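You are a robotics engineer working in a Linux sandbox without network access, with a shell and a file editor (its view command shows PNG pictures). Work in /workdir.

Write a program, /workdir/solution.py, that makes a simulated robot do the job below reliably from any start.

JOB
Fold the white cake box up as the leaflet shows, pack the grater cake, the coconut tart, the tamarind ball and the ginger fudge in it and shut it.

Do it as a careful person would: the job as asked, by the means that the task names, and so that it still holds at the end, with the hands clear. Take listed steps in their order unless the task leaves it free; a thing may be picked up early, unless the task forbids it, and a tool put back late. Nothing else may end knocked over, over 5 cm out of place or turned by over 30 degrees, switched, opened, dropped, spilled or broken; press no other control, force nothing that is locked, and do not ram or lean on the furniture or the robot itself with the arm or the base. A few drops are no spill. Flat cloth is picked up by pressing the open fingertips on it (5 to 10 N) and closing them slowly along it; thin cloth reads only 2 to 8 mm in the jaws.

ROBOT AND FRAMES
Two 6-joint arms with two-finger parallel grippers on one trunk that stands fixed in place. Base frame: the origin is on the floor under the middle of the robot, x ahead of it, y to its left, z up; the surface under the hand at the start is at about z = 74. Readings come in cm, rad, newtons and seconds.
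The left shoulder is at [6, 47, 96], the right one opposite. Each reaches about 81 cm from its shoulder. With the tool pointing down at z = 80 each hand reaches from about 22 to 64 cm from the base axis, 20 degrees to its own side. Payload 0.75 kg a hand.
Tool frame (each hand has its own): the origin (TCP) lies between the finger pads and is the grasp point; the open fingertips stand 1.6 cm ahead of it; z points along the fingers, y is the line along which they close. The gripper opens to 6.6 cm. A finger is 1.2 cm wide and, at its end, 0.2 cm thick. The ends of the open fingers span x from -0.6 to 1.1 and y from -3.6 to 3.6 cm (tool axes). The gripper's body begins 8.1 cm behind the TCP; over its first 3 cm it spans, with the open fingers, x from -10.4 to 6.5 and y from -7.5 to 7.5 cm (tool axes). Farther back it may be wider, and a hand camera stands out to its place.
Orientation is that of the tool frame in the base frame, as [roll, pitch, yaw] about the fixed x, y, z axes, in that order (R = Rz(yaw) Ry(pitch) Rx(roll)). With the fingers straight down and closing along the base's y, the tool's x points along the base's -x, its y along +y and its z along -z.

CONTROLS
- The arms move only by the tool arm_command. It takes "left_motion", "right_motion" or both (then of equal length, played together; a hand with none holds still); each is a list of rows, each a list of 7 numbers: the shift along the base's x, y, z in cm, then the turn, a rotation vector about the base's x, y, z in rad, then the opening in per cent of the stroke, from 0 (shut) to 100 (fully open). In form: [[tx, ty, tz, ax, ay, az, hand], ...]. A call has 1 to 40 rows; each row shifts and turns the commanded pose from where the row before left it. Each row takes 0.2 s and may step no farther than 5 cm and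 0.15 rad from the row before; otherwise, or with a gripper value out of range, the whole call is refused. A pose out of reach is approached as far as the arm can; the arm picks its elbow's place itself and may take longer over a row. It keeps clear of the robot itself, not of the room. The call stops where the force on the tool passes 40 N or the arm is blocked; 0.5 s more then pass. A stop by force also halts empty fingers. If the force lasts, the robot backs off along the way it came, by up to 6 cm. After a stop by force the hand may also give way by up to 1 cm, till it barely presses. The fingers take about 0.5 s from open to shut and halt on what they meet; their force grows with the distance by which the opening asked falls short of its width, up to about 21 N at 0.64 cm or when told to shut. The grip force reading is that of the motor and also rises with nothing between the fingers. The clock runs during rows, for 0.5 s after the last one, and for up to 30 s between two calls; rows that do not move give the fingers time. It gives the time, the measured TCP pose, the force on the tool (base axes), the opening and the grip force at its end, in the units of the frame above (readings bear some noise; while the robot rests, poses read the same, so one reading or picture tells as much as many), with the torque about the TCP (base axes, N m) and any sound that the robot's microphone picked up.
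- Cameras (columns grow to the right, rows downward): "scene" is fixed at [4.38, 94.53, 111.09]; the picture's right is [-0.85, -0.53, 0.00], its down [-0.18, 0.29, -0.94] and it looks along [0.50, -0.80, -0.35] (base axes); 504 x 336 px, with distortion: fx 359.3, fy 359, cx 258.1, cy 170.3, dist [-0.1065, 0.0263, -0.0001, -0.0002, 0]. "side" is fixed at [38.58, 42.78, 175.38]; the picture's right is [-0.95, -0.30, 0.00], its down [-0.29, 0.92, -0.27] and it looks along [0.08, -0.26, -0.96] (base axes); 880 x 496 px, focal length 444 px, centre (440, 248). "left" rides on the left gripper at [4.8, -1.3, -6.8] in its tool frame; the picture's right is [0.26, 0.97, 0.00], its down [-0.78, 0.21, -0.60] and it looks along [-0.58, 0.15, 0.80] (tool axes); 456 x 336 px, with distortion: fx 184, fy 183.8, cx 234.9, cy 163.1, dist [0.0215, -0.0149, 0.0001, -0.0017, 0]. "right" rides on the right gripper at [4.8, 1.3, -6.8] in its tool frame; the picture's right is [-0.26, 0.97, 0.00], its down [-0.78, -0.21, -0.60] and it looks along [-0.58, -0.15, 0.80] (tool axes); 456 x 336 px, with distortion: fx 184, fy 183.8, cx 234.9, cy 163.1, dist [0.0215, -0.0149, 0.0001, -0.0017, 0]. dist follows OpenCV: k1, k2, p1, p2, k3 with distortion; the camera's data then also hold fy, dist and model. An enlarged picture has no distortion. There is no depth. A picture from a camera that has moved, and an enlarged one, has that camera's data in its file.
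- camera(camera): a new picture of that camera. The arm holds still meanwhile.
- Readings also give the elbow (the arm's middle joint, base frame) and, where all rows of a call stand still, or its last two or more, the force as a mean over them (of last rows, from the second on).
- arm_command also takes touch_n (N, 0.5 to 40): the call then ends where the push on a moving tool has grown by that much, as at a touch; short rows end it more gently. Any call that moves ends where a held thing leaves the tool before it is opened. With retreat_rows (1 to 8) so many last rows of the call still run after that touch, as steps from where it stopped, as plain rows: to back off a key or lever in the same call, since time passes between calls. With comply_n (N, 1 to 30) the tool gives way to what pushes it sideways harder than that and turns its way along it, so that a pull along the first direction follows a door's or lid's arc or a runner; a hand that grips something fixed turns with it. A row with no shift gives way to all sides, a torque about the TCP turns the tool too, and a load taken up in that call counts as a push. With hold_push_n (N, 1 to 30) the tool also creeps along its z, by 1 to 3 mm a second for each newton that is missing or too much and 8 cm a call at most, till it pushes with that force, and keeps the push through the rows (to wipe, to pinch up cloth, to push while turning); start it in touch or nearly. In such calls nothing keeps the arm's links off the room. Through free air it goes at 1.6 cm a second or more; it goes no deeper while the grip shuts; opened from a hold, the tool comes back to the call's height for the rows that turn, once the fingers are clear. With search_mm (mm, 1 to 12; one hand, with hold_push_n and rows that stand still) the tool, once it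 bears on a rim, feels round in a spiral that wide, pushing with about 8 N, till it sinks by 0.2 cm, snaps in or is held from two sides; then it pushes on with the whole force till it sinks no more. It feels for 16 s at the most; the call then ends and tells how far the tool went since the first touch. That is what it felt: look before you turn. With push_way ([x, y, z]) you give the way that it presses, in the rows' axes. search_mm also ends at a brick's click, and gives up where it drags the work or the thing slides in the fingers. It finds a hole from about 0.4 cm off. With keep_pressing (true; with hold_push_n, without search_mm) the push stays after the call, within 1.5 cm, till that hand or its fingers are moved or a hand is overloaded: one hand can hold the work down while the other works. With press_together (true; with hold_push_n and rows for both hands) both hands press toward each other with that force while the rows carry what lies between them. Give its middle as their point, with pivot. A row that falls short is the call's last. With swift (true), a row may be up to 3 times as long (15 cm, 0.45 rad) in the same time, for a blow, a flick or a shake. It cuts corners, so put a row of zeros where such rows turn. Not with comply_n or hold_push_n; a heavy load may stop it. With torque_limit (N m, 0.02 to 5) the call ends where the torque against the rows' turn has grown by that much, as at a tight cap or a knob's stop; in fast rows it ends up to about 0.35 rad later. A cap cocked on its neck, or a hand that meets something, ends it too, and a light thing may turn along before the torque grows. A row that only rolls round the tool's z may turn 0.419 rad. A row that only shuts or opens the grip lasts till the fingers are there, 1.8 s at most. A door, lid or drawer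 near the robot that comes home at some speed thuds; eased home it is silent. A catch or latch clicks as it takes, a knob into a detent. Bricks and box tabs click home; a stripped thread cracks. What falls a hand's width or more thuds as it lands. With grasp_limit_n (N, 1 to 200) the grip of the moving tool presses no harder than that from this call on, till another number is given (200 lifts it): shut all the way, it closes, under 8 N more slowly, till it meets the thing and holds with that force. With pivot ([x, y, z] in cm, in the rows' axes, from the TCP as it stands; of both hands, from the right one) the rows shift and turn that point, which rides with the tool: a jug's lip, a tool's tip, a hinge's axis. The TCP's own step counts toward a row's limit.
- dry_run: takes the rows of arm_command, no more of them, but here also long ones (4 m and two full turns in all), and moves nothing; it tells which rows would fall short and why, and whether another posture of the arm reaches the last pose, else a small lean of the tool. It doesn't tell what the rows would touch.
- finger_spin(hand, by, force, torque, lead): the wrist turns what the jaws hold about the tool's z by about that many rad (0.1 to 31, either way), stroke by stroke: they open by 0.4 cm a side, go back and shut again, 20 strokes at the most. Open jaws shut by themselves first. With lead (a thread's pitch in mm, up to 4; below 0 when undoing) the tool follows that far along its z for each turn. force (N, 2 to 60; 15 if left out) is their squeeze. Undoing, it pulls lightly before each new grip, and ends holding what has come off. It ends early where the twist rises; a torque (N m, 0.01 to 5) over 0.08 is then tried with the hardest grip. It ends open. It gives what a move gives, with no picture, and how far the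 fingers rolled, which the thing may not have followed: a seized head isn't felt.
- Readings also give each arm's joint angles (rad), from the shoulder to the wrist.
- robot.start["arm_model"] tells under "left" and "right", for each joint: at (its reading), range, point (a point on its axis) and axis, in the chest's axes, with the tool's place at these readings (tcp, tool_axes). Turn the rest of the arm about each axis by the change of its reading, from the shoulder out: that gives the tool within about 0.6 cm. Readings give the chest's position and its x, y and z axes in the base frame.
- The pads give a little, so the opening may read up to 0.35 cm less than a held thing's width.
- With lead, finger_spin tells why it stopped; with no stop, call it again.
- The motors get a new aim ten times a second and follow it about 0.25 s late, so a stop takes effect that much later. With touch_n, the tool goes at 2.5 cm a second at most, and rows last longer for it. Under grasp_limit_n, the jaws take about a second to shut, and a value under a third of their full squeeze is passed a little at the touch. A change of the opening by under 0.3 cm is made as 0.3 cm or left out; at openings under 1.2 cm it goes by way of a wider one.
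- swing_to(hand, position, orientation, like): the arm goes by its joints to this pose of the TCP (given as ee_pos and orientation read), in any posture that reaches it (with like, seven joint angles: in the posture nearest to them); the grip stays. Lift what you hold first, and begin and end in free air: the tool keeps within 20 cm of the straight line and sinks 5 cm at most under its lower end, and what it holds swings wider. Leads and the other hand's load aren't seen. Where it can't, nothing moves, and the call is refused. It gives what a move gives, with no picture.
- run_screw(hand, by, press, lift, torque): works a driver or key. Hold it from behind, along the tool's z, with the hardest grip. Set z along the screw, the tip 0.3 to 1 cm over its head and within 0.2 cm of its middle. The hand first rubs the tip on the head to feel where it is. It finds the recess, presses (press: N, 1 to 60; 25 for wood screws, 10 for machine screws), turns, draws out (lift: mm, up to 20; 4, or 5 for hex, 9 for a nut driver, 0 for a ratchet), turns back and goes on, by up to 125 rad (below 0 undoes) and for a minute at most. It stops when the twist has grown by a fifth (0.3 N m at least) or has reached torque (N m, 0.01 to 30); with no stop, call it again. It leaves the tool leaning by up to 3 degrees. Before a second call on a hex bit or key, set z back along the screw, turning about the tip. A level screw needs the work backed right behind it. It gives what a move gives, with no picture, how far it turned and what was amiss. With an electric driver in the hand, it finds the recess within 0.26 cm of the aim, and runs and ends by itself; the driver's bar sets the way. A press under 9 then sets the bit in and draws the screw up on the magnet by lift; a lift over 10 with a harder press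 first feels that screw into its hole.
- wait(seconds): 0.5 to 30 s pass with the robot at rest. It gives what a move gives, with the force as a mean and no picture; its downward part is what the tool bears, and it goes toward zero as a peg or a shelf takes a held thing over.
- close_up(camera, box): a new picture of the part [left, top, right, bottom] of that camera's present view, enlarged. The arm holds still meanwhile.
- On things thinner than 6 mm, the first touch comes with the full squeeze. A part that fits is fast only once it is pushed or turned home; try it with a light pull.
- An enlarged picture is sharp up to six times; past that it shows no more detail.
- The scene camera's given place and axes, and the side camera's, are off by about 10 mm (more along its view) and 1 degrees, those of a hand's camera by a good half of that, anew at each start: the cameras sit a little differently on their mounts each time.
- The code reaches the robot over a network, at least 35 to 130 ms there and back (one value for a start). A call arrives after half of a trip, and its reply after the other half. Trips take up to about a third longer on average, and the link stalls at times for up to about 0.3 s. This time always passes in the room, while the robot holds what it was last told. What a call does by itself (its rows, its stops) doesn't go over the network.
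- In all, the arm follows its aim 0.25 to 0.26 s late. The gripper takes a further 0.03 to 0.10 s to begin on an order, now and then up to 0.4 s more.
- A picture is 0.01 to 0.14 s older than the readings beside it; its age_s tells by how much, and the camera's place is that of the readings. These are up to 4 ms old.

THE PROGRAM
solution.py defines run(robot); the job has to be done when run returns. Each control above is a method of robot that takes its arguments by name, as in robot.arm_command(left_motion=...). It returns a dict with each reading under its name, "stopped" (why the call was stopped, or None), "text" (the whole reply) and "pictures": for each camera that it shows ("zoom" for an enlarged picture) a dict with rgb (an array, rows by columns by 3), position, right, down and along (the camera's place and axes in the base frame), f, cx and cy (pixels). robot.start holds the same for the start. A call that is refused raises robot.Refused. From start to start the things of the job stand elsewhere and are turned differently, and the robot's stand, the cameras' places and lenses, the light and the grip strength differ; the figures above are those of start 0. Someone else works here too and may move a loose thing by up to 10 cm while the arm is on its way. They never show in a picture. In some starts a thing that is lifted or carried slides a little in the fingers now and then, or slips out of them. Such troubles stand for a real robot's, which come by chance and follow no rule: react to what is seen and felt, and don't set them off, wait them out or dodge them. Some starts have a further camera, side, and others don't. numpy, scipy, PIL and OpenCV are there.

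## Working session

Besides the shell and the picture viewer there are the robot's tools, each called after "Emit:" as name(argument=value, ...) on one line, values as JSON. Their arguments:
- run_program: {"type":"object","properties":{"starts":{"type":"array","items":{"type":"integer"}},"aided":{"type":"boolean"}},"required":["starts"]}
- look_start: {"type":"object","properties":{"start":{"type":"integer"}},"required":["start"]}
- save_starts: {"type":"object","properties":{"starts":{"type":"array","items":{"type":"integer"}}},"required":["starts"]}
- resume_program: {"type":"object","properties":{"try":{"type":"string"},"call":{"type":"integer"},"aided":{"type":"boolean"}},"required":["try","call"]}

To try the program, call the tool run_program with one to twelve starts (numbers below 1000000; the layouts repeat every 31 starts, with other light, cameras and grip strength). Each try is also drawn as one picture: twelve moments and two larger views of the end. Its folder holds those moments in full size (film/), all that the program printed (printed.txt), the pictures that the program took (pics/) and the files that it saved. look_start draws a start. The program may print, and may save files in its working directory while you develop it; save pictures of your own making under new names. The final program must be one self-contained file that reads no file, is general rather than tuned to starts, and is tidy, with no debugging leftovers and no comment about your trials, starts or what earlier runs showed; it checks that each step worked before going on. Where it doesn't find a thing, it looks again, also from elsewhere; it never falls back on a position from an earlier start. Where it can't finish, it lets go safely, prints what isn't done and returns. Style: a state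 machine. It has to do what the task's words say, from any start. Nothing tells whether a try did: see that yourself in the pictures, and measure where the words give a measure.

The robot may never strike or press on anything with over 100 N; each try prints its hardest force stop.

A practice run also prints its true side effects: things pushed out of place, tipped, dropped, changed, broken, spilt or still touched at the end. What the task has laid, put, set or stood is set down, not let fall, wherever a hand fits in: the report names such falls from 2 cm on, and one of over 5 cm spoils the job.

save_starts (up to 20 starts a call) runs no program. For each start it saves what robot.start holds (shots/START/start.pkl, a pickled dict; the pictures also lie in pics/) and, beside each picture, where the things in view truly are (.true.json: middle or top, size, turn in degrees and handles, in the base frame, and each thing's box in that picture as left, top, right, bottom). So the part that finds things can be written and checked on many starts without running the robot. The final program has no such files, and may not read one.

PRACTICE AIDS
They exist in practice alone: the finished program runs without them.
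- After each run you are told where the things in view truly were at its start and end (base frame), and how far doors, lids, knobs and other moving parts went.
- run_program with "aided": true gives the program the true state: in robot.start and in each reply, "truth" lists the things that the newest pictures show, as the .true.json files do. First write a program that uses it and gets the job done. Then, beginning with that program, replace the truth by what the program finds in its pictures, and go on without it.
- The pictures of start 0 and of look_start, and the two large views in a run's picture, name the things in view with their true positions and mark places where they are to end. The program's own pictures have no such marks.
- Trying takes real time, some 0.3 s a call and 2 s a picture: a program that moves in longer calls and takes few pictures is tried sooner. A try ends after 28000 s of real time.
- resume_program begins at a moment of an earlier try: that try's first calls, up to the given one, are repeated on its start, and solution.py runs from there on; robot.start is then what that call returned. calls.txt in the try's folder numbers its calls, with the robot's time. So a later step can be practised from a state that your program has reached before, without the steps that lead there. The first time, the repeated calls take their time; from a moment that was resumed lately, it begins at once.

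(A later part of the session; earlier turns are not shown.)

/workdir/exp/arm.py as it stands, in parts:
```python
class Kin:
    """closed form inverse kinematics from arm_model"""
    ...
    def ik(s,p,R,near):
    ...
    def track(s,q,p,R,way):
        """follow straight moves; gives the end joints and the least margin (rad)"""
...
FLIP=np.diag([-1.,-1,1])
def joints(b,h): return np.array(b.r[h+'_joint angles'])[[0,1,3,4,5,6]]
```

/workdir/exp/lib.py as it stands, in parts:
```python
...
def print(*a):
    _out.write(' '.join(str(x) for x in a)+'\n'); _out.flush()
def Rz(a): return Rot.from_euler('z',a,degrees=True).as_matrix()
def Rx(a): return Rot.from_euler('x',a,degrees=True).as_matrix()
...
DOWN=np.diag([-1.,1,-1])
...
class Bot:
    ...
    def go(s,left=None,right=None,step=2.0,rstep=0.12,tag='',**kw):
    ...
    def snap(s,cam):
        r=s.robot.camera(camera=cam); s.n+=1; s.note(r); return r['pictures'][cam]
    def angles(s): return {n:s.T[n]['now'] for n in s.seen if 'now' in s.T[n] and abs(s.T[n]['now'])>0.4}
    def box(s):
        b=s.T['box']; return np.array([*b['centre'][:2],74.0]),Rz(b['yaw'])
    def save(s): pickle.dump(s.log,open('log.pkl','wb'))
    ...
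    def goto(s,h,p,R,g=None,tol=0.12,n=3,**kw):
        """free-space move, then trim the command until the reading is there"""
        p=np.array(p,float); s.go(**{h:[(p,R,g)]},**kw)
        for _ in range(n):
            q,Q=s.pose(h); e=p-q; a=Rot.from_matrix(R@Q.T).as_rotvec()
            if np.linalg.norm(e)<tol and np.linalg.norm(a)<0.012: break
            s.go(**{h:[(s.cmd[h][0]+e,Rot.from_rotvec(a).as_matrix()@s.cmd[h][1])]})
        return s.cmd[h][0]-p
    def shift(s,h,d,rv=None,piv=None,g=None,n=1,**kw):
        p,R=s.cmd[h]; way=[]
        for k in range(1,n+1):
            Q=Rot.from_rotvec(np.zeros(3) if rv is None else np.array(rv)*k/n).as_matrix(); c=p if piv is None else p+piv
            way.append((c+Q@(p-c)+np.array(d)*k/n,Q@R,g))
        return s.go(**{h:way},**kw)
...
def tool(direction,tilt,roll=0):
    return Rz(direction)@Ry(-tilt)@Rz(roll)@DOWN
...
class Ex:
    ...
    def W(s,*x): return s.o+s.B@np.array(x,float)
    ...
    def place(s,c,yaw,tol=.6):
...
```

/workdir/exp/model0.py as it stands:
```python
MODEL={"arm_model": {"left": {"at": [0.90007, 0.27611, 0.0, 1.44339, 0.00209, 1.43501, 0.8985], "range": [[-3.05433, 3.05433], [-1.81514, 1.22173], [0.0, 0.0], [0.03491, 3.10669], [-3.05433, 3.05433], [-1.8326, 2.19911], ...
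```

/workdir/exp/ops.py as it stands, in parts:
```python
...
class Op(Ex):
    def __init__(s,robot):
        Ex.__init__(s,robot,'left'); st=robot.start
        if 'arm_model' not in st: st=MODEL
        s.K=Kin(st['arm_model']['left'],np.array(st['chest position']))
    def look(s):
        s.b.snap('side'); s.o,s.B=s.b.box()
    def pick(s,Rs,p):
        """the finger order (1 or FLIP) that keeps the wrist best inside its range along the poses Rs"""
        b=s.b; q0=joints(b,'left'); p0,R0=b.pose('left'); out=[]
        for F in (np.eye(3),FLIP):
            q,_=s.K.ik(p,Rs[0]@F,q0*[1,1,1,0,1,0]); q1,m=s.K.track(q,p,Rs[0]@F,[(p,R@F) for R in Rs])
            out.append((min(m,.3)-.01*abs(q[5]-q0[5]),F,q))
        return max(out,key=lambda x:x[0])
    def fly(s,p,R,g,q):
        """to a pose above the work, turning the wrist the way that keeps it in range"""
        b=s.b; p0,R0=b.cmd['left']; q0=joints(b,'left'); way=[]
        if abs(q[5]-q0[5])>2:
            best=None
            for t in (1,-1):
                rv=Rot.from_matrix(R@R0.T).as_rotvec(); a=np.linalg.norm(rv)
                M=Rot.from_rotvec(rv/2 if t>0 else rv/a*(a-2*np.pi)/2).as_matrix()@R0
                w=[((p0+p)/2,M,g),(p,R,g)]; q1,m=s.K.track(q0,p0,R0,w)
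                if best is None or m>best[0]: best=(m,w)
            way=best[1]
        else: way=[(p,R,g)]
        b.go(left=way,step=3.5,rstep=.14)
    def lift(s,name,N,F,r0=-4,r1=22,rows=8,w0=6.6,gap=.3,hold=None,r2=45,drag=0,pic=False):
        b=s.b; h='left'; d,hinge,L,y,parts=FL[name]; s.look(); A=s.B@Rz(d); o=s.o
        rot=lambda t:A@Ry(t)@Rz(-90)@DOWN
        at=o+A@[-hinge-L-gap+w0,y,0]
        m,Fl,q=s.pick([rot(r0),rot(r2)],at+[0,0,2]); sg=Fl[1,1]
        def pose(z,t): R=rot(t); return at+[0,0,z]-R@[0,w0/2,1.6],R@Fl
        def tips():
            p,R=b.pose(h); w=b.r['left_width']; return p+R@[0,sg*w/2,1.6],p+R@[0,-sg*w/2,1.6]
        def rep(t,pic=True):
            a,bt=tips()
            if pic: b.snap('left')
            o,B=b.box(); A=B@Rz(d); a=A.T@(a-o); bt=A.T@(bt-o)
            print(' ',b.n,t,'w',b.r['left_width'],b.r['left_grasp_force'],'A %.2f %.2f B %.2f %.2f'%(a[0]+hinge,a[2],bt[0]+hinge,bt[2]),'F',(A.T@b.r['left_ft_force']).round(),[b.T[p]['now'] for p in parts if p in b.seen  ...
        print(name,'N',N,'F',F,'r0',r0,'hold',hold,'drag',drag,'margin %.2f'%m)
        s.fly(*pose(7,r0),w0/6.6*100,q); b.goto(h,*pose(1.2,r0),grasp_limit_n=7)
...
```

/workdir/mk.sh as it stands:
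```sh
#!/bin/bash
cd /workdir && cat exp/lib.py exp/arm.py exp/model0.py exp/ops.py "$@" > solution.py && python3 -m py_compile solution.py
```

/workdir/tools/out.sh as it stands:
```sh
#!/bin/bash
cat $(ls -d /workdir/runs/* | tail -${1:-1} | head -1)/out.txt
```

```bash
cd /workdir && tools/out.sh
```

```text
12 drag t 11.4 w 0.0 p [ -0.  -15.1   4.8] F [-2.1, 0.7, -5.5] [42.8, 27.3, 74.1] 23.0 0 {}
25 drag t 24.8 w 0.0 p [-0.9 31.9  6.6] F [-1.8, -1.7, -7.9] [44.7, 28.1, 74.2] 21.0 0 {}
37 drag t 37.4 w 0.0 p [ -0.8 -15.7   4.7] F [-1.1, 1.3, -5.7] [43.7, 28.4, 74.2] 21.0 0 {}
Ls N 11 F 16 r0 -4 hold None drag 0 margin 0.29
  45 shut w 5.81 5.5 A 0.90 0.36 B -4.89 -0.07 F [-3. -1. 19.] [0.1]
  47 rolled w 2.21 0.1 A -0.49 0.47 B -2.54 1.30 F [-8.  6.  3.] [0.0]
  set [0.3] [44.3, 28.6, 74.1] 20.0
Ls N 14 F 20 r0 -4 hold None drag 0 margin 0.30
  61 shut w 6.05 5.5 A 1.13 0.37 B -4.91 -0.06 F [-9. 10. 20.] [0.3]
  63 rolled w 2.01 0.1 A -0.61 0.51 B -2.48 1.26 F [-7.  7.  3.] [0.0]
  set [0.4] [45.2, 28.7, 74.1] 21.0
Ls N 16 F 18 r0 -4 hold 12 drag 0 margin 0.30
  78 shut w 5.92 6.4 A 0.84 0.36 B -5.07 -0.07 F [-6.  4. 24.] [0.4]
  80 rolled w 0.07 0.3 A -0.77 0.15 B -0.83 0.17 F [-6.  7.  4.] [0.0]
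  set [0.0] [46.7, 28.9, 74.1] 20.0
Rs N 11 F 16 r0 -4 hold None drag 0 margin 0.30
  98 shut w 3.91 5.4 A -0.94 0.16 B -4.84 0.02 F [ 2. -5. 10.] [0.0]
  100 rolled w 0.78 0.0 A -0.95 0.55 B -1.66 0.85 F [-2.  5.  7.] [0.0]
  set [0.0] [44.2, 28.5, 74.1] 17.0
Rs N 14 F 20 r0 -4 hold None drag 0 margin 0.30
  118 shut w 4.15 6.1 A -0.73 0.17 B -4.88 0.03 F [-1. -3. 14.] [-0.0]
  120 rolled w 0.0 14.3 A -0.60 0.46 B -0.60 0.46 F [-3.  8.  9.] [0.0]
  set [0.0] [42.6, 28.0, 74.1] 16.0
Rs N 16 F 18 r0 -4 hold 12 drag 0 margin 0.30
  137 shut w 3.6 6.0 A -1.31 0.17 B -4.90 0.01 F [-5.  0. 11.] [-0.0]
  139 rolled w 0.0 13.2 A -1.27 0.49 B -1.27 0.49 F [-3.  5. 10.] [-0.0]
  set [0.0] [40.2, 27.5, 74.1] 14.0
Lw N 11 F 16 r0 -4 hold None drag 0 margin 0.30
  153 shut w 5.68 6.5 A 1.34 0.29 B -4.33 -0.06 F [-4. -2. 22.] [0.2]
  155 rolled w 1.33 0.0 A -0.42 0.96 B -1.65 1.46 F [-8.  0.  3.] [0.2]
  set [0.5] [41.0, 27.8, 74.2] 14.0
Lw N 14 F 20 r0 -4 hold None drag 0 margin 0.30
166  left t 191.7 p [26.68 47.83 75.8 ] err [-0.17 -0.19  0.64] rerr [-0.96  0.55 -0.08] F [-1.1, -0.5, 11.5] w 6.32 1.5 stopped in row 1 (left hand): the force on the tool passed its limit at 41 N (the readings are from after the stop); the commanded pose is now the measured one
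  166 shut w 6.32 1.5 A 1.87 0.42 B -4.43 -0.02 F [-1. -0. 11.] [0.5]
  168 rolled w 0.03 0.1 A -1.22 1.68 B -1.25 1.69 F [-9.  1.  4.] [0.5]
  set [0.5] [41.2, 27.9, 74.2] 13.0
Lw N 16 F 18 r0 -4 hold 12 drag 0 margin 0.30
  179 shut w 5.47 6.2 A 1.04 0.29 B -4.42 -0.04 F [-12.  -1.  34.] [0.5]
  181 rolled w 0.0 0.0 A -0.16 0.30 B -0.16 0.30 F [-7.  2.  5.] [0.6]
182  left t 211.6 p [26.74 48.16 76.49] err [-0.61 -0.17 -0.35] rerr [-3.02 14.1   0.29] F [-7.2, -1.3, 3.3] w 3.74 0.0 stopped in row 3 (left hand): the force on the tool passed its limit at 54 N (the readings are from after the stop); the commanded pose is now the measured one
  set [0.3] [42.8, 28.2, 74.2] 16.0
Rw N 11 F 16 r0 -4 hold None drag 0 margin 0.16
  198 shut w 5.07 6.4 A 0.86 0.27 B -4.21 0.06 F [-1. -2. 13.] [0.5]
  200 rolled w 0.0 0.0 A 0.20 0.74 B 0.20 0.74 F [-2.  2.  1.] [0.5]
  set [0.5] [42.7, 28.1, 74.2] 18.0
Rw N 14 F 20 r0 -4 hold None drag 0 margin 0.16
  215 shut w 4.45 5.5 A 0.42 0.28 B -4.02 0.06 F [ 2. -1. 10.] [0.5]
  217 rolled w 0.0 17.0 A 0.15 0.58 B 0.15 0.58 F [1. 0. 0.] [0.2]
  set [0.5] [42.4, 27.7, 74.2] 21.0
Rw N 16 F 18 r0 -4 hold 12 drag 0 margin 0.17
  232 shut w 4.56 6.3 A 0.60 0.25 B -3.96 0.05 F [-7.  1. 13.] [0.5]
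  234 rolled w 0.0 16.5 A 0.05 0.66 B 0.05 0.66 F [0. 1. 1.] [0.2]
  set [0.6] [41.9, 27.3, 74.2] 24.0
flap N 11 F 16 r0 -4 hold None drag 0 margin 0.29
  247 shut w 2.89 6.1 A -1.19 0.25 B -4.07 0.06 F [-3. -7. 10.] [0.0, -0.0]
  249 rolled w 0.0 16.5 A -2.03 0.69 B -2.03 0.69 F [-3. -8.  3.] [-0.0, 0.0]
250  left t 294.7 p [29.41 55.73 76.92] err [0.04 0.48 0.24] rerr [12.44  6.15 -0.05] F [-3.5, 0.2, 0.2] w 4.73 0.1 stopped in row 3 (left hand): the force on the tool passed its limit at 41 N (the readings are from after the stop); the commanded pose is now the measured one
  set [0.0, -0.0] [43.4, 25.1, 74.2] 24.0
flap N 14 F 20 r0 -4 hold None drag 0 margin 0.29
  260 shut w 5.24 6.6 A 1.05 0.39 B -4.18 0.04 F [-13.  -9.  29.] [0.0, -0.0]
  262 rolled w 1.39 0.0 A -0.40 0.57 B -1.69 1.09 F [-3. -5.  2.] [0.1, -0.0]
  set [0.1, -0.0] [44.8, 22.8, 74.2] 25.0
flap N 16 F 18 r0 -4 hold 12 drag 0 margin 0.30
  273 shut w 5.34 6.1 A 1.08 0.40 B -4.25 0.03 F [-13.  -6.  25.] [0.1, -0.0]
  275 rolled w 3.88 13.6 A 0.06 0.42 B -3.54 1.85 F [-7. -4. 19.] [23.9, -0.0]
  277 more w 0.82 0.1 A -0.33 0.82 B -0.91 1.40 F [-6. -6.  4.] [5.8, -0.0]
  set [4.9, -0.0] [46.0, 20.5, 74.1] 26.0
inner N 11 F 16 r0 -4 hold None drag 0 margin -0.09
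283 left hand out of reach, approached as far as the arm can: row 14 (row 14: joint 2 at its end (1 is at the shoulder); short by 0.6 cm and 0.0 rad)
284 left hand out of reach, approached as far as the arm can: row 1 (row 1: joint 2 at its end (1 is at the shoulder); short by 1.3 cm and 0.0 rad)
285 left hand out of reach, approached as far as the arm can: row 1 (row 1: joint 2 at its end (1 is at the shoulder); short by 1.6 cm and 0.0 rad)
286 left hand out of reach, approached as far as the arm can: row 1 (row 1: joint 2 at its end (1 is at the shoulder); short by 1.6 cm and 0.0 rad)
287 left hand out of reach, approached as far as the arm can: row 1 (row 1: joint 2 at its end (1 is at the shoulder); short by 1.6 cm and 0.0 rad)
297 left hand out of reach, approached as far as the arm can: row 1 (row 1: joint 2 at its end (1 is at the shoulder); short by 0.4 cm and 0.0 rad)
  304 shut w 0.0 0.8 A -1.23 0.24 B -1.23 0.24 F [-22.  -8.   8.] [0.2, -0.1]
  306 rolled w 0.0 0.1 A -1.25 0.12 B -1.25 0.12 F [-8. -2. 11.] [0.6, -0.4]
  set [0.5, -0.2] [43.3, 25.1, 74.2] 27.0
inner N 14 F 20 r0 -4 hold None drag 0 margin 0.25
  326 shut w 2.92 4.4 A -2.24 0.27 B -5.16 0.19 F [ 3.  4. 12.] [0.1, -0.1]
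  328 rolled w 0.0 16.3 A -2.36 0.10 B -2.36 0.10 F [-5. -2. 14.] [0.5, -0.4]
  set [0.1, -0.1] [42.0, 27.6, 74.2] 28.0
inner N 16 F 18 r0 -4 hold 12 drag 0 margin 0.30
  346 shut w 6.22 5.8 A 1.00 0.27 B -5.21 -0.08 F [ 7.  4. 16.] [0.0, 0.2]
  348 rolled w 0.82 0.0 A -0.96 0.21 B -1.72 0.52 F [-1.  2.  5.] [0.4, -0.3]
  set [0.6, -0.4] [41.1, 29.1, 74.2] 29.0
```

```bash
cd /workdir && cat > tools/layouts.py <<'EOF'
import json,glob,numpy as np,pickle
L={}
for i in range(31):
    T={}
    for f in glob.glob(f'/workdir/shots/{i}/pics/000_*.true.json'):
        d=json.load(open(f)); d=d if isinstance(d,list) else d.get('things',d)
        for t in d: T[t['name']]=t
    L[i]=T
if __name__=='__main__':
    print(sorted(L[0]))
    for i,T in L.items():
        g=lambda n:(np.round(T[n].get('centre',T[n].get('top'))[:2]).tolist(),T[n].get('yaw')) if n in T else None
        print(i,'box',g('white cake box'),'tray',g('cooling tray'),[(n,g(n)) for n in T if 'leaf' in n or 'stand' in n])
EOF
python3 tools/layouts.py; sed -n 1,40p tools/topview.py
```

```text
['coconut tart', 'cooling tray', 'ginger fudge', 'grater cake', 'tamarind ball', 'white cake box', 'white cake box back wall', 'white cake box front wall', 'white cake box inner wall', 'white cake box inside', 'white cake box left back ear', 'white cake box left front ear', 'white cake box left side', 'white cake box right front ear', 'white cake box right side', 'white cake box wall top']
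0 box ([41.0, 20.0], 17.0) tray ([50.0, -11.0], -73.0) []
1 box ([51.0, 27.0], 15.0) tray None []
2 box ([38.0, 21.0], -33.0) tray None []
3 box ([52.0, 31.0], -27.0) tray ([50.0, -4.0], -142.0) []
4 box ([48.0, 30.0], -20.0) tray None []
5 box ([54.0, 34.0], 160.0) tray None []
6 box ([40.0, 28.0], 16.0) tray ([48.0, -10.0], 66.0) []
7 box ([52.0, 26.0], 1.0) tray ([50.0, -6.0], -13.0) []
8 box ([42.0, 31.0], 4.0) tray ([46.0, -3.0], -157.0) []
9 box ([47.0, 28.0], -4.0) tray ([46.0, -4.0], -177.0) []
10 box ([48.0, 29.0], 35.0) tray ([44.0, -4.0], -137.0) []
11 box ([52.0, 42.0], 10.0) tray None []
12 box ([50.0, 24.0], -4.0) tray ([48.0, -8.0], -169.0) []
13 box ([54.0, 34.0], 2.0) tray ([46.0, -2.0], -52.0) []
14 box ([56.0, 34.0], 9.0) tray ([49.0, -12.0], -145.0) []
15 box ([45.0, 21.0], -8.0) tray None []
16 box ([52.0, 32.0], -10.0) tray ([45.0, -3.0], 148.0) []
17 box ([40.0, 37.0], -8.0) tray ([53.0, -0.0], 152.0) [('leaflet', ([70.0, 41.0], -98.0))]
18 box ([53.0, 35.0], -8.0) tray ([50.0, -3.0], -164.0) []
19 box ([54.0, 26.0], -25.0) tray ([50.0, -8.0], 66.0) []
20 box ([46.0, 30.0], -17.0) tray ([48.0, -11.0], -142.0) []
21 box ([48.0, 34.0], -22.0) tray None []
22 box ([52.0, 23.0], 17.0) tray None []
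23 box ([39.0, 32.0], -6.0) tray ([41.0, -2.0], -178.0) []
24 box ([40.0, 27.0], -22.0) tray ([52.0, -6.0], -49.0) []
25 box ([37.0, 28.0], -19.0) tray ([46.0, -8.0], -49.0) []
26 box ([38.0, 24.0], -13.0) tray ([52.0, -11.0], -170.0) []
27 box ([48.0, 33.0], 6.0) tray None []
28 box ([46.0, 29.0], -19.0) tray ([47.0, -6.0], -112.0) []
29 box ([51.0, 35.0], -6.0) tray ([49.0, -11.0], 115.0) []
30 box ([41.0, 26.0], -13.0) tray ([47.0, -11.0], 65.0) []
import sys,pickle,json,numpy as np,cv2
from PIL import Image
sys.path.insert(0,'/workdir/tools')
def proj(c,P):
    q=np.asarray(P,float)-c['position']; z=q@c['along']; x=q@c['right']/z; y=q@c['down']/z
    if 'dist' in c and c['dist'] is not None:
        k1,k2,p1,p2,k3=c['dist']; r=x*x+y*y; g=1+k1*r+k2*r*r+k3*r**3
        x,y=x*g+2*p1*x*y+p2*(r+2*x*x), y*g+p1*(r+2*y*y)+2*p2*x*y
    u=np.stack([c['f']*x+c['cx'],c.get('fy',c['f'])*y+c['cy']],-1); u[z<1]=-99
    return u
def top(c,z=74,s=4,x0=0,x1=90,y0=-40,y1=85):
    X,Y=np.meshgrid(np.arange(x1,x0,-1/s),np.arange(y1,y0,-1/s),indexing='ij')
    u=proj(c,np.stack([X,Y,0*X+z],-1)).astype('f4')
    im=cv2.remap(c['rgb'],u[...,0],u[...,1],cv2.INTER_LINEAR)
    for x in range(x0,x1,10): im[min(int((x1-x)*s),im.shape[0]-1),::3]=255,255,0
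    for y in range(y0,y1,10): im[::3,min(int((y1-y)*s),im.shape[1]-1)]=255,255,0
    return im
if __name__=='__main__':
    from mont import mont
    ids=[int(a) for a in sys.argv[2:]]
    ims=[top(pickle.load(open(f'/workdir/shots/{i}/start.pkl','rb'))['pictures']['side'],s=3) for i in ids]
    ims=[(255*(im/255.)**(1/1.4)).astype('u1') for im in ims]
    Image.fromarray(mont(ims,int(sys.argv[1]),[str(i) for i in ids])).save('/workdir/view/a.png')
```

```bash
cd /workdir && grep -l keep_pressing exp/*.py; cat $(grep -l keep_pressing exp/*.py | tail -1); for r in 024 025 026; do echo == $r; cat runs/${r}_start0/out.txt | cut -c1-220 | head -30; done
```

```text
exp/e12.py
exp/e13.py
def run(robot):
    e=Ex(robot,'right'); b=e.b; h='right'; W=e.W; edge=23
    e.place(np.array([edge-3.5,12])+[13.55,15.15],-20); yaw=b.T['box']['yaw']
    b.go(left=[(W(0,1,8),e.B@Rz(-90)@DOWN,100)]); b.go(left=[(W(0,1,2),None)])
    b.go(left=[(None,None,None,5)],hold_push_n=12,keep_pressing=True); e.rep('hold',h='left')
    R=tool(120,55,-90); lo=np.array([0,1.65,1.6])*[1,-np.sign(R[2,1]),1]; c=W(-7.55,-18.87,0)
    tip=lambda:(e.B.T@(b.pose(h)[0]+b.pose(h)[1]@lo-e.o)).round(2)
    P=np.array([edge-2.3,c[1]-3,74])
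    b.go(right=[(P+[6,0,10]-R@lo,R,50)],step=3); b.goto(h,P+[0,0,1.5]-R@lo,R); e.rep(tip())
    b.shift(h,[0,0,-2.8],n=3); e.rep(tip())
    b.shift(h,[0,4.5,0],n=5); e.rep(tip()); b.snap('right')
    b.shift(h,[0,0.5,3],n=4); e.rep(tip()); b.snap('right')
    def at(X,a,r,tilt):
        R=tool(yaw+90,tilt,-90); return (W(*(np.array([X,-8.65,.15])+Rx(-a)@[0,-r,0]))-R@lo,R)
    b.go(right=[at(-1,12,8.3,55)],step=.7,rstep=.06); e.rep(tip())
    for a,t in((25,52),(40,45),(55,40),(70,38)):
        b.go(right=[at(-1,a,8,t)],step=.7); e.rep(tip(),12 if a>50 else None)
    b.go(right=[at(-1,40,8.3,45),at(-1,20,9,50),at(-1,20,13,50)],step=1); e.rep('off',12)
    b.save()
== 024
[131, 97, 221, 163]
3 over t 2.8 w 6.6 p [-10.4  -0.1   8.2] F [1.7, -2.5, 4.2] [41.0, 19.8, 74.1] 17.0 0 {}
10 pressed w 6.56 0.2 A [-7.05  0.27  0.39] B [-13.6    0.29  -0.06] F [-4.95 13.23 24.4 ] tq 0.09 0.0
12 shut w 6.26 3.4 A [-7.01  0.31  0.36] B [-13.25   0.34  -0.09] F [-4.49  8.9  22.2 ] tq 0.02 0.0
14 0 w 6.05 5.9 A [-7.1   0.33  0.35] B [-13.14   0.34   0.1 ] F [-5.27 13.22 19.7 ] tq -0.83 1.7
16 1 w 6.05 5.7 A [-7.09  0.39  0.35] B [-13.14   0.38   0.28] F [-5.71 14.5  19.  ] tq -0.80 3.9
18 2 w 6.05 5.6 A [-7.04  0.41  0.34] B [-13.09   0.39   0.48] F [-6.48 15.05 19.2 ] tq -0.83 6.6
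20 3 w 4.9 1.4 A [-6.94  0.54  0.31] B [-11.83   0.55   0.61] F [ 0.65  8.27 16.4 ] tq -0.51 0.4
22 4 w 3.64 1.2 A [-7.06  0.52  0.29] B [-10.68   0.48   0.62] F [-0.55 10.04 13.3 ] tq -0.50 0.4
25 end t 22.9 w 6.56 p [-10.2   1.1   5. ] F [-1.0, 0.5, -7.1] [40.9, 19.1, 74.1] 16.0 0 {}
27 over t 24.0 w 6.56 p [-10.3   0.5   5.3] F [7.0, -8.5, -4.3] [40.9, 19.1, 74.1] 16.0 0 {}
34 pressed w 6.6 0.6 A [-6.7  -0.45  0.44] B [-13.28  -0.4   -0.05] F [-5.14  8.55 16.3 ] tq 0.67 0.4
36 shut w 6.09 9.5 A [-7.04 -0.35  0.41] B [-13.11  -0.2   -0.04] F [-6.29  7.47 14.7 ] tq -0.10 0.3
38 0 w 6.09 8.4 A [-7.01 -0.33  0.39] B [-13.1   -0.19   0.11] F [-6.2  12.56 14.  ] tq -0.59 2.4
40 1 w 6.09 8.5 A [-7.08 -0.3   0.38] B [-13.16  -0.19   0.3 ] F [-6.64 11.44 12.8 ] tq -0.58 5.0
42 2 w 6.09 8.3 A [-7.04 -0.31  0.34] B [-13.12  -0.2    0.49] F [-4.99  9.68 15.6 ] tq -0.60 7.6
44 3 w 6.05 9.7 A [-7.02 -0.27  0.31] B [-13.06  -0.17   0.66] F [-6.09 11.9  12.7 ] tq -0.70 10.0
46 4 w 6.02 9.0 A [-7.   -0.13  0.33] B [-12.99  -0.03   0.9 ] F [-7.21 12.66 12.1 ] tq -0.67 12.5
48 5 w 3.94 0.0 A [-7.22 -0.24  0.29] B [-11.13  -0.23   0.8 ] F [-2.72 10.46  8.  ] tq -0.36 0.0
51 end t 44.7 w 6.6 p [-10.2   0.4   5.3] F [-2.6, 2.3, -5.8] [41.1, 18.9, 74.1] 16.0 0 {}
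== 025
3 over t 2.9 w 6.6 p [-10.4  -0.1   8.2] F [1.8, -2.5, 4.2] [41.0, 19.8, 74.1] 17.0 0 {}
9 pressed w 6.6 0.0 A [-6.96  0.1   0.4 ] B [-13.54   0.14  -0.07] F [-2.83  5.46 25.8 ] tq 0.56 0.0 [41.1, 19.7, 74.1]
11 shut w 6.12 8.0 A [-7.01  0.01  0.38] B [-13.11  -0.03  -0.07] F [-4.81 10.43 22.1 ] tq 0.17 -0.0 [40.9, 19.5, 74.1]
13 0 w 6.12 7.9 A [-6.99  0.04  0.36] B [-13.1   -0.02   0.1 ] F [-6.47 13.71 20.5 ] tq -0.79 2.3 [40.9, 19.5, 74.1]
15 1 w 6.12 7.7 A [-6.97  0.2   0.35] B [-13.09   0.24   0.29] F [-6.03 13.45 17.3 ] tq -0.75 4.8 [40.9, 19.5, 74.1]
17 2 w 6.09 12.3 A [-6.95  0.24  0.34] B [-13.04   0.28   0.49] F [-7.61 13.41 19.5 ] tq -0.86 7.4 [40.9, 19.5, 74.1]
19 3 w 6.09 12.0 A [-6.93  0.32  0.26] B [-12.99   0.34   0.82] F [-5.96 15.73 21.2 ] tq -1.00 12.3 [40.9, 19.5, 74.1]
21 4 w 2.28 0.3 A [-7.2   0.45  0.22] B [-9.45  0.42  0.6 ] F [1.03 3.24 7.7 ] tq 0.09 0.1 [39.7, 18.8, 74.1]
22  left t 21.5 p [31.22 16.33 76.41] err [-0.22 -0.48 -0.2 ] rerr [-1.47  0.97  0.79] F [-3.2, -0.9, 7.3] w 6.43 0.1 stopped in row 2 (left hand): the force on the tool passed its limit at 40 N (the readings are from af
24 end t 22.7 w 6.56 p [-10.1   0.9   6.1] F [-1.3, 1.5, -5.8] [41.0, 18.9, 74.1] 16.0 0 {}
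26 over t 23.9 w 6.56 p [-9.9  0.4  6.4] F [5.8, -8.3, -3.7] [41.0, 18.9, 74.1] 16.0 0 {}
30 pressed w 6.6 0.6 A [-6.82  0.02  0.43] B [-13.4    0.06  -0.08] F [-1.78  6.13 25.3 ] tq 1.04 0.3 [41.0, 18.9, 74.1]
32 shut w 5.98 7.8 A [-7.11 -0.03  0.4 ] B [-13.07   0.04  -0.05] F [-3.72  3.36 22.4 ] tq 0.30 0.3 [40.8, 18.8, 74.1]
34 0 w 5.98 7.5 A [-7.11  0.01  0.35] B [-13.08   0.07   0.07] F [-6.99 12.62 19.3 ] tq -0.74 2.4 [40.8, 18.8, 74.1]
36 1 w 5.98 7.4 A [-7.04  0.01  0.35] B [-13.02   0.05   0.27] F [-9.49 15.52 22.8 ] tq -0.80 4.8 [40.8, 18.8, 74.1]
38 2 w 5.95 21.0 A [-7.12  0.03  0.33] B [-13.07   0.06   0.47] F [-8.71 14.98 22.9 ] tq -0.85 7.6 [40.9, 18.8, 74.1]
39  left t 38.4 p [31.21 15.8  76.1 ] err [ 0.37 -0.33 -0.56] rerr [-0.5  -2.46 -0.63] F [4.4, -6.6, 2.4] w 4.96 0.0 stopped in row 2 (left hand): the force on the tool passed its limit at 40 N (the readings are from aft
40 3 w 4.96 0.0 A [-8.05  0.07  0.32] B [-12.99   0.19   0.69] F [ 2.28 -7.6   2.4 ] tq 0.01 0.5 [41.2, 18.7, 74.1]
42 4 w 0.0 14.9 A [-10.37   0.51   0.84] B [-10.37   0.51   0.84] F [-5.44  8.88  2.6 ] tq -0.22 0.5 [41.1, 18.6, 74.2]
45 end t 42.0 w 6.6 p [-10.4   0.9   6. ] F [-2.6, 2.7, -5.8] [41.1, 18.6, 74.2] 17.0 0 {}
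== 026
3 over t 2.9 w 6.6 p [-10.4  -0.1   8.2] F [1.5, -2.9, 4.2] [41.0, 19.8, 74.1] 17.0 0 {}
4 air w 6.6 0.0 A [-7.06 -0.11  3.78] B [-13.66  -0.11   3.47] F [ 1.56 -3.09  3.9 ] tq [0.27 0.1  0.04] off [ 0.13  0.09 -0.85] 0.0 [41.0, 19.8, 74.1]
5 air w 6.6 0.2 A [-7.24  0.34  3.35] B [-13.84   0.38   3.47] F [-4.63 10.51  0.9 ] tq [-0.29 -0.18 -0.02] off [ 0.32 -0.36 -0.41] 0.0 [41.0, 19.8, 74.1]
6 air w 6.6 0.1 A [-7.18  0.36  3.38] B [-13.76   0.39   3.95] F [-5.53  9.95  1.3 ] tq [-0.25 -0.21  0.  ] off [ 0.26 -0.38 -0.44] 0.0 [41.0, 19.8, 74.1]
7 air w 6.6 0.2 A [-7.16  0.33  3.36] B [-13.68   0.33   4.4 ] F [-5.98  8.83  0.3 ] tq [-0.22 -0.25  0.01] off [ 0.23 -0.34 -0.42] 0.0 [41.0, 19.8, 74.1]
8 air w 6.6 0.0 A [-7.21  0.31  3.36] B [-13.64   0.33   4.84] F [-5.58  9.44  1.8 ] tq [-0.2  -0.23  0.06] off [ 0.29 -0.33 -0.42] 0.0 [41.0, 19.8, 74.1]
9 air w 6.6 0.1 A [-7.23  0.35  3.36] B [-13.53   0.3    5.3 ] F [-6.24  9.02  2.  ] tq [-0.18 -0.25  0.03] off [ 0.3  -0.32 -0.42] 0.0 [41.0, 19.8, 74.1]
11 over t 9.9 w 6.6 p [-10.4   0.4   6.8] F [7.3, -8.1, -3.4] [41.0, 19.8, 74.1] 17.0 0 {}
18 pressed w 6.6 0.0 A [-6.95  0.2   0.38] B [-13.53   0.16  -0.09] F [-1.49  5.06 20.5 ] tq [0.52 0.61 0.05] off [ 0.03 -0.09 -1.24] 0.0 [41.0, 19.7, 74.1]
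20 shut w 6.09 8.2 A [-6.96  0.08  0.37] B [-13.03  -0.01  -0.08] F [-3.56  7.89 18.1 ] tq [ 0.16 -0.11  0.01] off [ 0.04  0.01 -1.24] 0.0 [40.8, 19.5, 74.1]
22 0 w 6.09 7.3 A [-7.06  0.15  0.36] B [-13.14   0.06   0.08] F [-4.92 10.77 18.7 ] tq [-0.02 -0.77  0.08] off [ 0.05  0.03 -1.24] 2.1 [40.9, 19.5, 74.1]
24 1 w 4.66 21.1 A [-8.38  0.1   0.34] B [-13.04   0.18   0.28] F [-5.76  7.51 20.  ] tq [ 0.03 -0.65 -0.12] off [ 0.32  0.22 -1.23] 5.2 [41.2, 19.7, 74.1]
26 2 w 4.01 21.3 A [-9.    0.07  0.4 ] B [-13.     0.16   0.63] F [-8.99  9.23 17.3 ] tq [-0.05 -0.61 -0.12] off [ 0.49  0.23 -1.24] 9.5 [41.3, 19.8, 74.1]
29 end t 31.6 w 6.56 p [-12.    1.    4.9] F [-1.4, 2.8, -6.8] [42.3, 20.5, 74.1] 18.0 0 {}
31 over t 32.7 w 6.56 p [-10.5   0.6   6.6] F [5.7, -4.8, -3.8] [42.3, 20.5, 74.1] 18.0 0 {}
37 pressed w 6.6 0.5 A [-6.87  0.06  0.4 ] B [-13.45   0.13  -0.09] F [-0.59  3.35 21.9 ] tq [ 0.57  0.93 -0.04] off [-0.11 -0.02 -1.3 ] 0.0 [42.3, 20.5, 74.1]
39 shut w 5.92 7.3 A [-7.18  0.04  0.38] B [-13.08   0.15  -0.07] F [-4.3   4.24 22.3 ] tq [ 0.66  0.52 -0.16] off [ 0.2   0.07 -1.3 ] 0.1 [42.0, 20.3, 74.1]
41 0 w 5.92 6.9 A [-7.17  0.1   0.37] B [-13.08   0.2    0.08] F [-7.27 12.56 18.  ] tq [-0.03 -0.66 -0.17] off [ 0.2  -0.04 -1.26] 2.0 [42.0, 20.3, 74.1]
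43 1 w 3.91 20.2 A [-9.18 -0.    0.39] B [-13.08   0.18   0.35] F [-5.33  4.07 17.7 ] tq [ 0.58 -0.28  0.03] off [ 0.39  0.32 -1.41] 4.4 [42.7, 20.8, 74.1]
46 end t 53.3 w 6.6 p [-12.5   0.8   4.6] F [-2.3, 1.4, -6.3] [43.8, 21.6, 74.1] 20.0 0 {}
```

```bash
cd /workdir && cat exp/e12.py; for r in 020 021 022; do echo == $r; cat runs/${r}_start0/out.txt | cut -c1-200 | head -24; done
```

```text
def run(robot):
    e=Ex(robot,'right'); b=e.b; h='right'; W=e.W
    e.drag(0,-16,[-9,9]); yaw=b.T['box']['yaw']
    b.go(left=[(W(0,-1,8),e.B@Rz(-90)@DOWN,100)]); b.go(left=[(W(0,-1,2),None)])
    r=b.go(left=[(None,None,None,5)],hold_push_n=20,keep_pressing=True); e.rep('hold',h='left')
    R=tool(yaw+90,35,-90); lo=np.array([0,1.65,1.6])*[1,-np.sign(R[2,1]),1]
    b.go(right=[(W(0,-21,10)-R@lo,R,50)],step=3); b.goto(h,W(0,-20.5,1)-R@lo,R); b.press(h,9); e.rep('down')
    tip=lambda:e.B.T@(b.pose(h)[0]+b.pose(h)[1]@lo-e.o)
    for k in range(6):
        b.shift(h,e.B@[0,.5,0]); print(tip(),e.B.T@b.r['right_ft_force'])
        if (e.B.T@b.r['right_ft_force'])[1]<-22: break
    e.rep('edge',12)
    for k in range(14):
        t=tip(); u=unit(np.array([0,-8.65,.15])-t*[0,1,1]); n=np.array([0,-u[2],u[1]])
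        r=b.shift(h,e.B@n*1.0,n=4,hold_push_n=10,push_way=[float(x) for x in e.B@u]); e.rep(tip(),12 if k%3==2 else None)

        if k>2 and b.T['front wall']['now']<3: break
    b.shift(h,e.B@[0,-5,2],n=5); e.rep('off',12)
    b.save()
== 020
3 ear t 126.8 w 0.2 p [-10.9  -8.7   4.8] F [7.4, -2.6, -1.1] [45.3, 50.2, 74.2] 3.0 0 {'Lfront ear': 89}
5 carried t 129.4 w 0.2 p [-10.9  -8.6   5.4] F [-5.7, 7.2, 2.9] [42.2, 33.8, 74.5] 4.0 2 {'Lfront ear': 88}
7 0 t 130.7 w 0.2 p [-10.1  -8.5   5.3] F [-7.8, 4.5, 2.8] [42.5, 33.4, 74.3] 4.0 1 {'Lfront ear': 90, 'Lside': 9}
9 1 t 131.9 w 0.2 p [-9.7 -8.3  5.5] F [-10.6, 5.3, 1.8] [43.0, 33.2, 74.4] 4.0 2 {'Lfront ear': 91, 'Lside': 12}
11 2 t 133.2 w 0.2 p [-9.5 -8.1  5.5] F [-10.1, 5.1, 1.9] [43.8, 33.1, 74.5] 4.0 2 {'Lfront ear': 91, 'Lside': 12}
13 3 t 134.4 w 0.2 p [-9.5 -8.   5.5] F [-12.0, 5.7, 2.2] [44.8, 33.0, 74.6] 4.0 3 {'Lfront ear': 92, 'Lside': 12}
15 4 t 135.6 w 0.2 p [-9.5 -7.9  5.1] F [-13.8, 6.4, 4.7] [45.6, 32.9, 74.5] 4.0 2 {'Lfront ear': 92, 'Lside': 12}
== 021
10 drag t 10.8 w 0.0 p [ -0.8 -14.6   5.8] F [-0.4, 1.6, -5.9] [34.4, 28.8, 74.2] 10.0 0 {}
e_pos: [34.01, -9.81, 99.03]
right_orientation: [-3.131, -0.007, -3.14]
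right_ft_force: [0.6, 1.1, 0.5]
right_mean force: [0.66, 0.98, 0.38]
right_wrist_torque: [-0.07, 0.08, 0.02]
right_width: 6.6
right_grasp_force: 0.0
right_joint angles: [0.925, 0.389, 0.0, 1.264, 0.0, 1.501, 0.923]
right_elbow: [16.2, -33.51, 121.5]
left joints allow a turn about the tool's z of: [2.094, -3.84]
chest position: [-0.04, -0.03, 95.98]
chest axes: [[1.0, 0.0, 0.0006], [0.0, 1.0, 0.0002], [-0.0006, -0.0002, 1.0]]
14 hold t 16.5 w 6.39 p [-0.1 -1.1  1.9] F [-5.9, 3.2, 30.6] [34.6, 28.7, 74.1] 10.0 0 {}
15 right hand out of reach, approached as far as the arm can: row 20 (row 20: joint 6 at its end (1 is at the shoulder); short by 0.8 cm and 0.105 rad)
16 right hand out of reach, approached as far as the arm can: row 1 (row 1: joint 6 at its end (1 is at the shoulder); short by 1.6 cm and 0.087 rad)
17 right hand out of reach, approached as far as the arm can: row 1 (row 1: joint 6 at its end (1 is at the shoulder); short by 1.6 cm and 0.087 rad)
18 right hand out of reach, approached as far as the arm can: row 1 (row 1: joint 6 at its end (1 is at the shoulder); short by 1.5 cm and 0.087 rad)
19 right hand out of reach, approached as far as the arm can: row 1 (row 1: joint 6 at its end (1 is at the shoulder); short by 1.5 cm and 0.087 rad)
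36 down t 37.6 w 3.3 p [ -1.9 -24.4  11.4] F [1.4, 2.2, 3.7] [34.7, 28.6, 74.1] 10.0 0 {}
[ -1.16 -24.64   8.88] [-13.15 -11.8    0.6 ]
[ -1.19 -24.09   8.81] [-11.59 -10.45   0.5 ]
[ -1.17 -23.63   8.85] [-12.82 -12.26   0.1 ]
[ -1.27 -23.27   8.77] [-14.24 -12.82   0.6 ]
== 022
11 drag t 11.5 w 0.0 p [ -1.  -14.8   5.7] F [-0.7, 1.1, -5.5] [34.2, 28.9, 74.1] 11.0 0 {}
15 hold t 17.3 w 6.39 p [ 0.1 -1.2  1.9] F [-7.2, 4.1, 30.9] [34.3, 28.8, 74.1] 11.0 0 {}
28 down t 28.7 w 3.26 p [ -0.  -19.9   2.4] F [-4.6, -7.5, 7.8] [34.4, 28.8, 74.1] 11.0 0 {}
[  0.18 -20.01   0.17] [-13.63 -15.08   9.6 ]
[  0.34 -19.64   0.18] [-12.73 -13.62   8.1 ]
[  0.43 -19.14   0.18] [-15.27 -16.69  11.3 ]
[  0.47 -18.63   0.19] [-12.98 -15.92   9.2 ]
[  0.52 -18.29   0.2 ] [-15.3  -18.42   9.7 ]
[  0.75 -18.13   0.24] [-18.48 -24.83  13.2 ]
35 edge t 33.4 w 3.4 p [  0.7 -17.7   2.5] F [-13.4, -27.9, 13.2] [34.4, 28.8, 74.1] 11.0 0 {}
38 [  0.95 -18.02   0.29] t 34.9 w 3.5 p [  0.8 -17.6   2.5] F [-13.9, -30.6, 8.6] [34.5, 28.9, 74.1] 11.0 0 {}
39  right t 36.7 p [38.89 12.14 77.4 ] err [ 1.19 -0.41 -0.44] rerr [-1.37  0.03 -1.66] F [4.5, 7.4, -0.1] w 3.57 0.0 stopped in row 4 (right hand): the force on the tool passed its limit at 40 N (the
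40 [  1.11 -17.78   1.15] t 36.7 w 3.57 p [  0.7 -17.4   3.4] F [4.5, 7.4, -0.1] [34.6, 29.0, 74.1] 12.0 0 {}
41 right hand out of reach, approached as far as the arm can: row 2 (row 2: joint 2 at its end (1 is at the shoulder); short by 0.1 cm and 0.0 rad)
42 [  1.15 -17.23   3.11] t 37.7 w 3.26 p [  1.1 -16.8   5.4] F [-10.8, -14.0, 6.2] [34.6, 29.0, 74.1] 12.0 0 {}
44 right hand out of reach, approached as far as the arm can: row 1 (row 1: joint 2 at its end (1 is at the shoulder); short by 0.1 cm and 0.0 rad)
45 [  1.01 -17.12   2.97] t 38.6 w 3.26 p [  1.  -16.7   5.2] F [-11.9, -17.3, 4.3] [34.6, 29.0, 74.1] 12.0 0 {}
47 off t 40.3 w 3.26 p [  0.3 -21.8   4. ] F [12.7, 16.0, -5.5] [34.6, 29.0, 74.1] 12.0 0 {}
```

```bash
cd /workdir && python3 - <<'EOF'
s=open('exp/ops.py').read()
i=s.index('    def __init__'); 
head=s[:i]
new=head+'''    def __init__(s,robot):
        Ex.__init__(s,robot,'left'); st=robot.start
        if 'arm_model' not in st: st=MODEL
        s.K={h:Kin(st['arm_model'][h],np.array(st['chest position'])) for h in('left','right')}
    def look(s):
        s.b.snap('side'); s.o,s.B=s.b.box()
    def say(s,t,h='left',cam=None):
        b=s.b
        if cam: b.snap(cam)
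        T=b.T['box']; o,B=b.box(); p,R=b.pose(h)
        print(' ',b.n,t,'t',b.r['time_s'],h[0],'w',b.r[h+'_width'],b.r[h+'_grasp_force'],'tip',(B.T@(p+1.6*R[:,2]-o)).round(1),'F',(B.T@b.r[h+'_ft_force']).round(),T['centre'],T['yaw'],T['tilt'],{k.replace('left ','L').replace('right ','R'):round(v) for k,v in b.angles().items() if abs(v)>2.5} if cam else '')
    def pick(s,h,Rs,p):
        """the finger order (1 or FLIP) that keeps the wrist best inside its range along the poses Rs"""
        b=s.b; K=s.K[h]; q0=joints(b,h); out=[]
        for F in (np.eye(3),FLIP):
            q,_=K.ik(p,Rs[0]@F,q0*[1,1,1,0,1,0]); q1,m=K.track(q,p,Rs[0]@F,[(p,R@F) for R in Rs])
            out.append((min(m,.3)-.01*abs(q[5]-q0[5]),F,q))
        return max(out,key=lambda x:x[0])
    def fly(s,h,p,R,g):
        """to a pose above the work, turning the wrist the way that keeps it in range"""
        b=s.b; p0,R0=b.cmd[h]; q0=joints(b,h); best=None
        rv=Rot.from_matrix(R@R0.T).as_rotvec(); a=np.linalg.norm(rv)+1e-9
        for t in (1,-1):
            M=Rot.from_rotvec(rv/2 if t>0 else rv/a*(a-2*np.pi)/2).as_matrix()@R0
            w=[((p0+p)/2,M,g),(p,R,g)]; q1,m=s.K[h].track(q0,p0,R0,w)
            if best is None or (m>best[0] and best[0]<.05): best=(m,w)
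        if best[0]<.05: print('fly margin',best[0])
        b.go(**{h:best[1]},step=3.5,rstep=.14)
    def hold_front(s,X=0,Y=-16.5,tilt=35,F=10):
        b=s.b; P=s.W(X,Y,0); d=np.degrees(np.arctan2(P[1]+47,P[0]-6)); R=tool(d,tilt,0)
        s.fly('right',P+[0,0,9]-1.6*R[:,2],R,0); b.goto('right',P+[0,0,1.2]-1.6*R[:,2],R)
        b.go(right=[(None,None,None,10)],hold_push_n=F,push_way=[0,0,-1],keep_pressing=True); s.say('hold','right')
    def right_off(s):
        b=s.b; b.cmd['right']=b.pose('right'); b.shift('right',[0,0,8],n=3); p,R=b.cmd['right']
        s.fly('right',np.array([32,-15,95.]),DOWN,100)
    def lift_lid(s,top=42,N=8,lean=10):
        b=s.b; h='left'; s.look(); R=s.B@Rx(-lean)@Rz(-90)@DOWN
        R=R@Rot.from_euler('z',90,degrees=True).as_matrix() if 0 else R
        yaw=b.T['box']['yaw']; R=tool(yaw-90,lean,0); m,F,q=s.pick(h,[R],s.W(0,35,3)); R=R@F
        s.fly(h,s.W(0,36,8)-1.6*R[:,2],R,0); b.goto(h,s.W(0,35.8,.8)-1.6*R[:,2],R)
        b.shift(h,[0,0,-2],n=8,touch_n=6); s.say('table')
        b.shift(h,s.B@[0,-3,0],n=10,touch_n=12); s.say('edge',cam='left')
        c=s.W(0,13.59,.15); a=0
        for t in (4,10,20,31,top):
            u=s.B@[0,-np.cos(np.radians(a+t)/2),-np.sin(np.radians(a+t)/2)]
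            d=s.B@[0,np.cos(np.radians(t))-np.cos(np.radians(a)),np.sin(np.radians(t))-np.sin(np.radians(a))]*20.3
            b.shift(h,d,n=6,hold_push_n=N,push_way=[float(x) for x in u]); s.say(t,cam='side'); a=t
        b.shift(h,s.B@[0,4,-5],n=5); b.shift(h,s.B@[0,4,0],n=3); s.say('off',cam='side')
'''
open('exp/ops.py','w').write(new)
EOF
cat > exp/e19.py <<'EOF'
def run(robot):
    e=Op(robot); b=e.b
    e.place((42,26),12); e.look()
    b.go(left=[(e.W(0,28,12),DOWN,0)],step=3)
    e.hold_front(); e.lift_lid(); e.right_off(); e.say('end',cam='side')
    b.save()
EOF
./mk.sh exp/e19.py
```

```text
(no output)
```

Emit:
run_program(starts=[0], aided=true)

```text
start 0: the program ran to its end; ended at 76 s after 69 calls; force stops 0; side effects: none; picture: runs/033_start0/film.png
truly, at the start (base frame, cm): white cake box middle [41.0, 19.8, 74.1], turned 17.0 degrees; grater cake middle [45.0, -8.2, 75.5], turned -69.0 degrees; white cake box inside top [41.0, 19.9, 74.3], turned 17.0 degrees; coconut tart middle [47.3, -15.9, 75.4], turned -73.0 degrees; tamarind ball middle [53.0, -5.7, 75.7], turned -73.0 degrees; ginger fudge middle [55.4, -13.4, 75.4], turned 7.0 degrees; white cake box left side middle [30.9, 16.7, 74.1], turned to 0.0 degrees (shut 90.0, open 0.0); white cake box left front ear middle [34.1, 5.9, 74.1], turned to -0.0 degrees (shut 90.0, open 0.0); white cake box front wall middle [44.2, 9.1, 74.1], turned to -0.0 degrees (shut 90.0, open 0.0); white cake box wall top middle [45.0, 6.4, 74.1], turned to -0.0 degrees (shut 90.0, open 0.0); white cake box left back ear middle [27.7, 27.3, 74.1], turned to 0.0 degrees (shut 90.0, open 0.0); cooling tray middle [50.2, -10.8, 74.6], turned -73.0 degrees; white cake box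 inner wall middle [45.8, 3.8, 74.1], turned to 0.0 degrees (shut 90.0, open 0.0); white cake box back wall middle [37.9, 30.4, 74.1], turned to -0.0 degrees (shut 90.0, open 0.0); white cake box right side middle [51.2, 22.8, 74.1], turned to 0.0 degrees (shut 90.0, open 0.0); white cake box right front ear middle [54.4, 12.0, 74.1], turned to -0.0 degrees (shut 90.0, open 0.0)
truly, at the end (base frame, cm): white cake box middle [41.6, 26.2, 74.2], turned 12.0 degrees; grater cake middle [45.0, -8.2, 75.5], turned -69.0 degrees; white cake box inside top [41.5, 26.4, 74.3], turned 12.0 degrees; coconut tart middle [47.3, -15.9, 75.4], turned -73.0 degrees; tamarind ball middle [53.0, -5.7, 75.7], turned -73.0 degrees; ginger fudge middle [55.4, -13.4, 75.4], turned 7.0 degrees; white cake box lid flap middle [34.9, 57.4, 74.1], turned to -0.0 degrees (shut 90.0, open 0.0); white cake box lid middle [37.0, 47.4, 74.1], turned to 0.0 degrees (shut 90.0, open 0.0); white cake box right lid wing middle [46.3, 49.8, 74.2], turned to 0.1 degrees (shut 90.0, open 0.0); white cake box left lid wing middle [27.5, 45.7, 74.2], turned to 0.1 degrees (shut 90.0, open 0.0); white cake box back wall middle [39.2, 37.1, 74.2], turned to -0.0 degrees (shut 90.0, open 0.0); white cake box right back ear middle [49.6, 39.3, 74.2], turned to 0.1 degrees (shut 90.0, open 0.0); white cake box left back ear middle [28.9, 34.8, 74.2], turned to 0.0 degrees (shut 90.0, open 0.0); cooling tray middle [50.2, -10.8, 74.6], turned -73.0 degrees; white cake box right side middle [51.9, 28.4, 74.2], turned to 0.0 degrees (shut 90.0, open 0.0); white cake box left side middle [31.2, 24.0, 74.2], turned to 0.1 degrees (shut 90.0, open 0.0)
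truly, parts that move: white cake box left side turns from 90 (shut) to 0 (open) degrees: 0 at the start, 0 to 0.1 on the way, 0.1 at the end; white cake box left front ear turns from 90 (shut) to 0 (open) degrees: -0 at the start, -0 to 0.1 on the way, 0.1 at the end; white cake box front wall turns from 90 (shut) to 0 (open) degrees: -0 at the start, -0 to -0 on the way, 0 at the end; white cake box wall top turns from 90 (shut) to 0 (open) degrees: -0 at the start, -0.2 to -0 on the way, -0 at the end; white cake box left back ear turns from 90 (shut) to 0 (open) degrees: 0 at the start, 0 to 0.1 on the way, 0 at the end; white cake box inner wall turns from 90 (shut) to 0 (open) degrees: 0 at the start, 0 to 0.2 on the way, 0 at the end; white cake box back wall turns from 90 (shut) to 0 (open) degrees: -0 at the start, -0 to -0 on the way, -0 at the end; white cake box right side turns from 90 (shut) to 0 (open) degrees: 0 at the start, 0 to 0 on the way, 0 at the end
```

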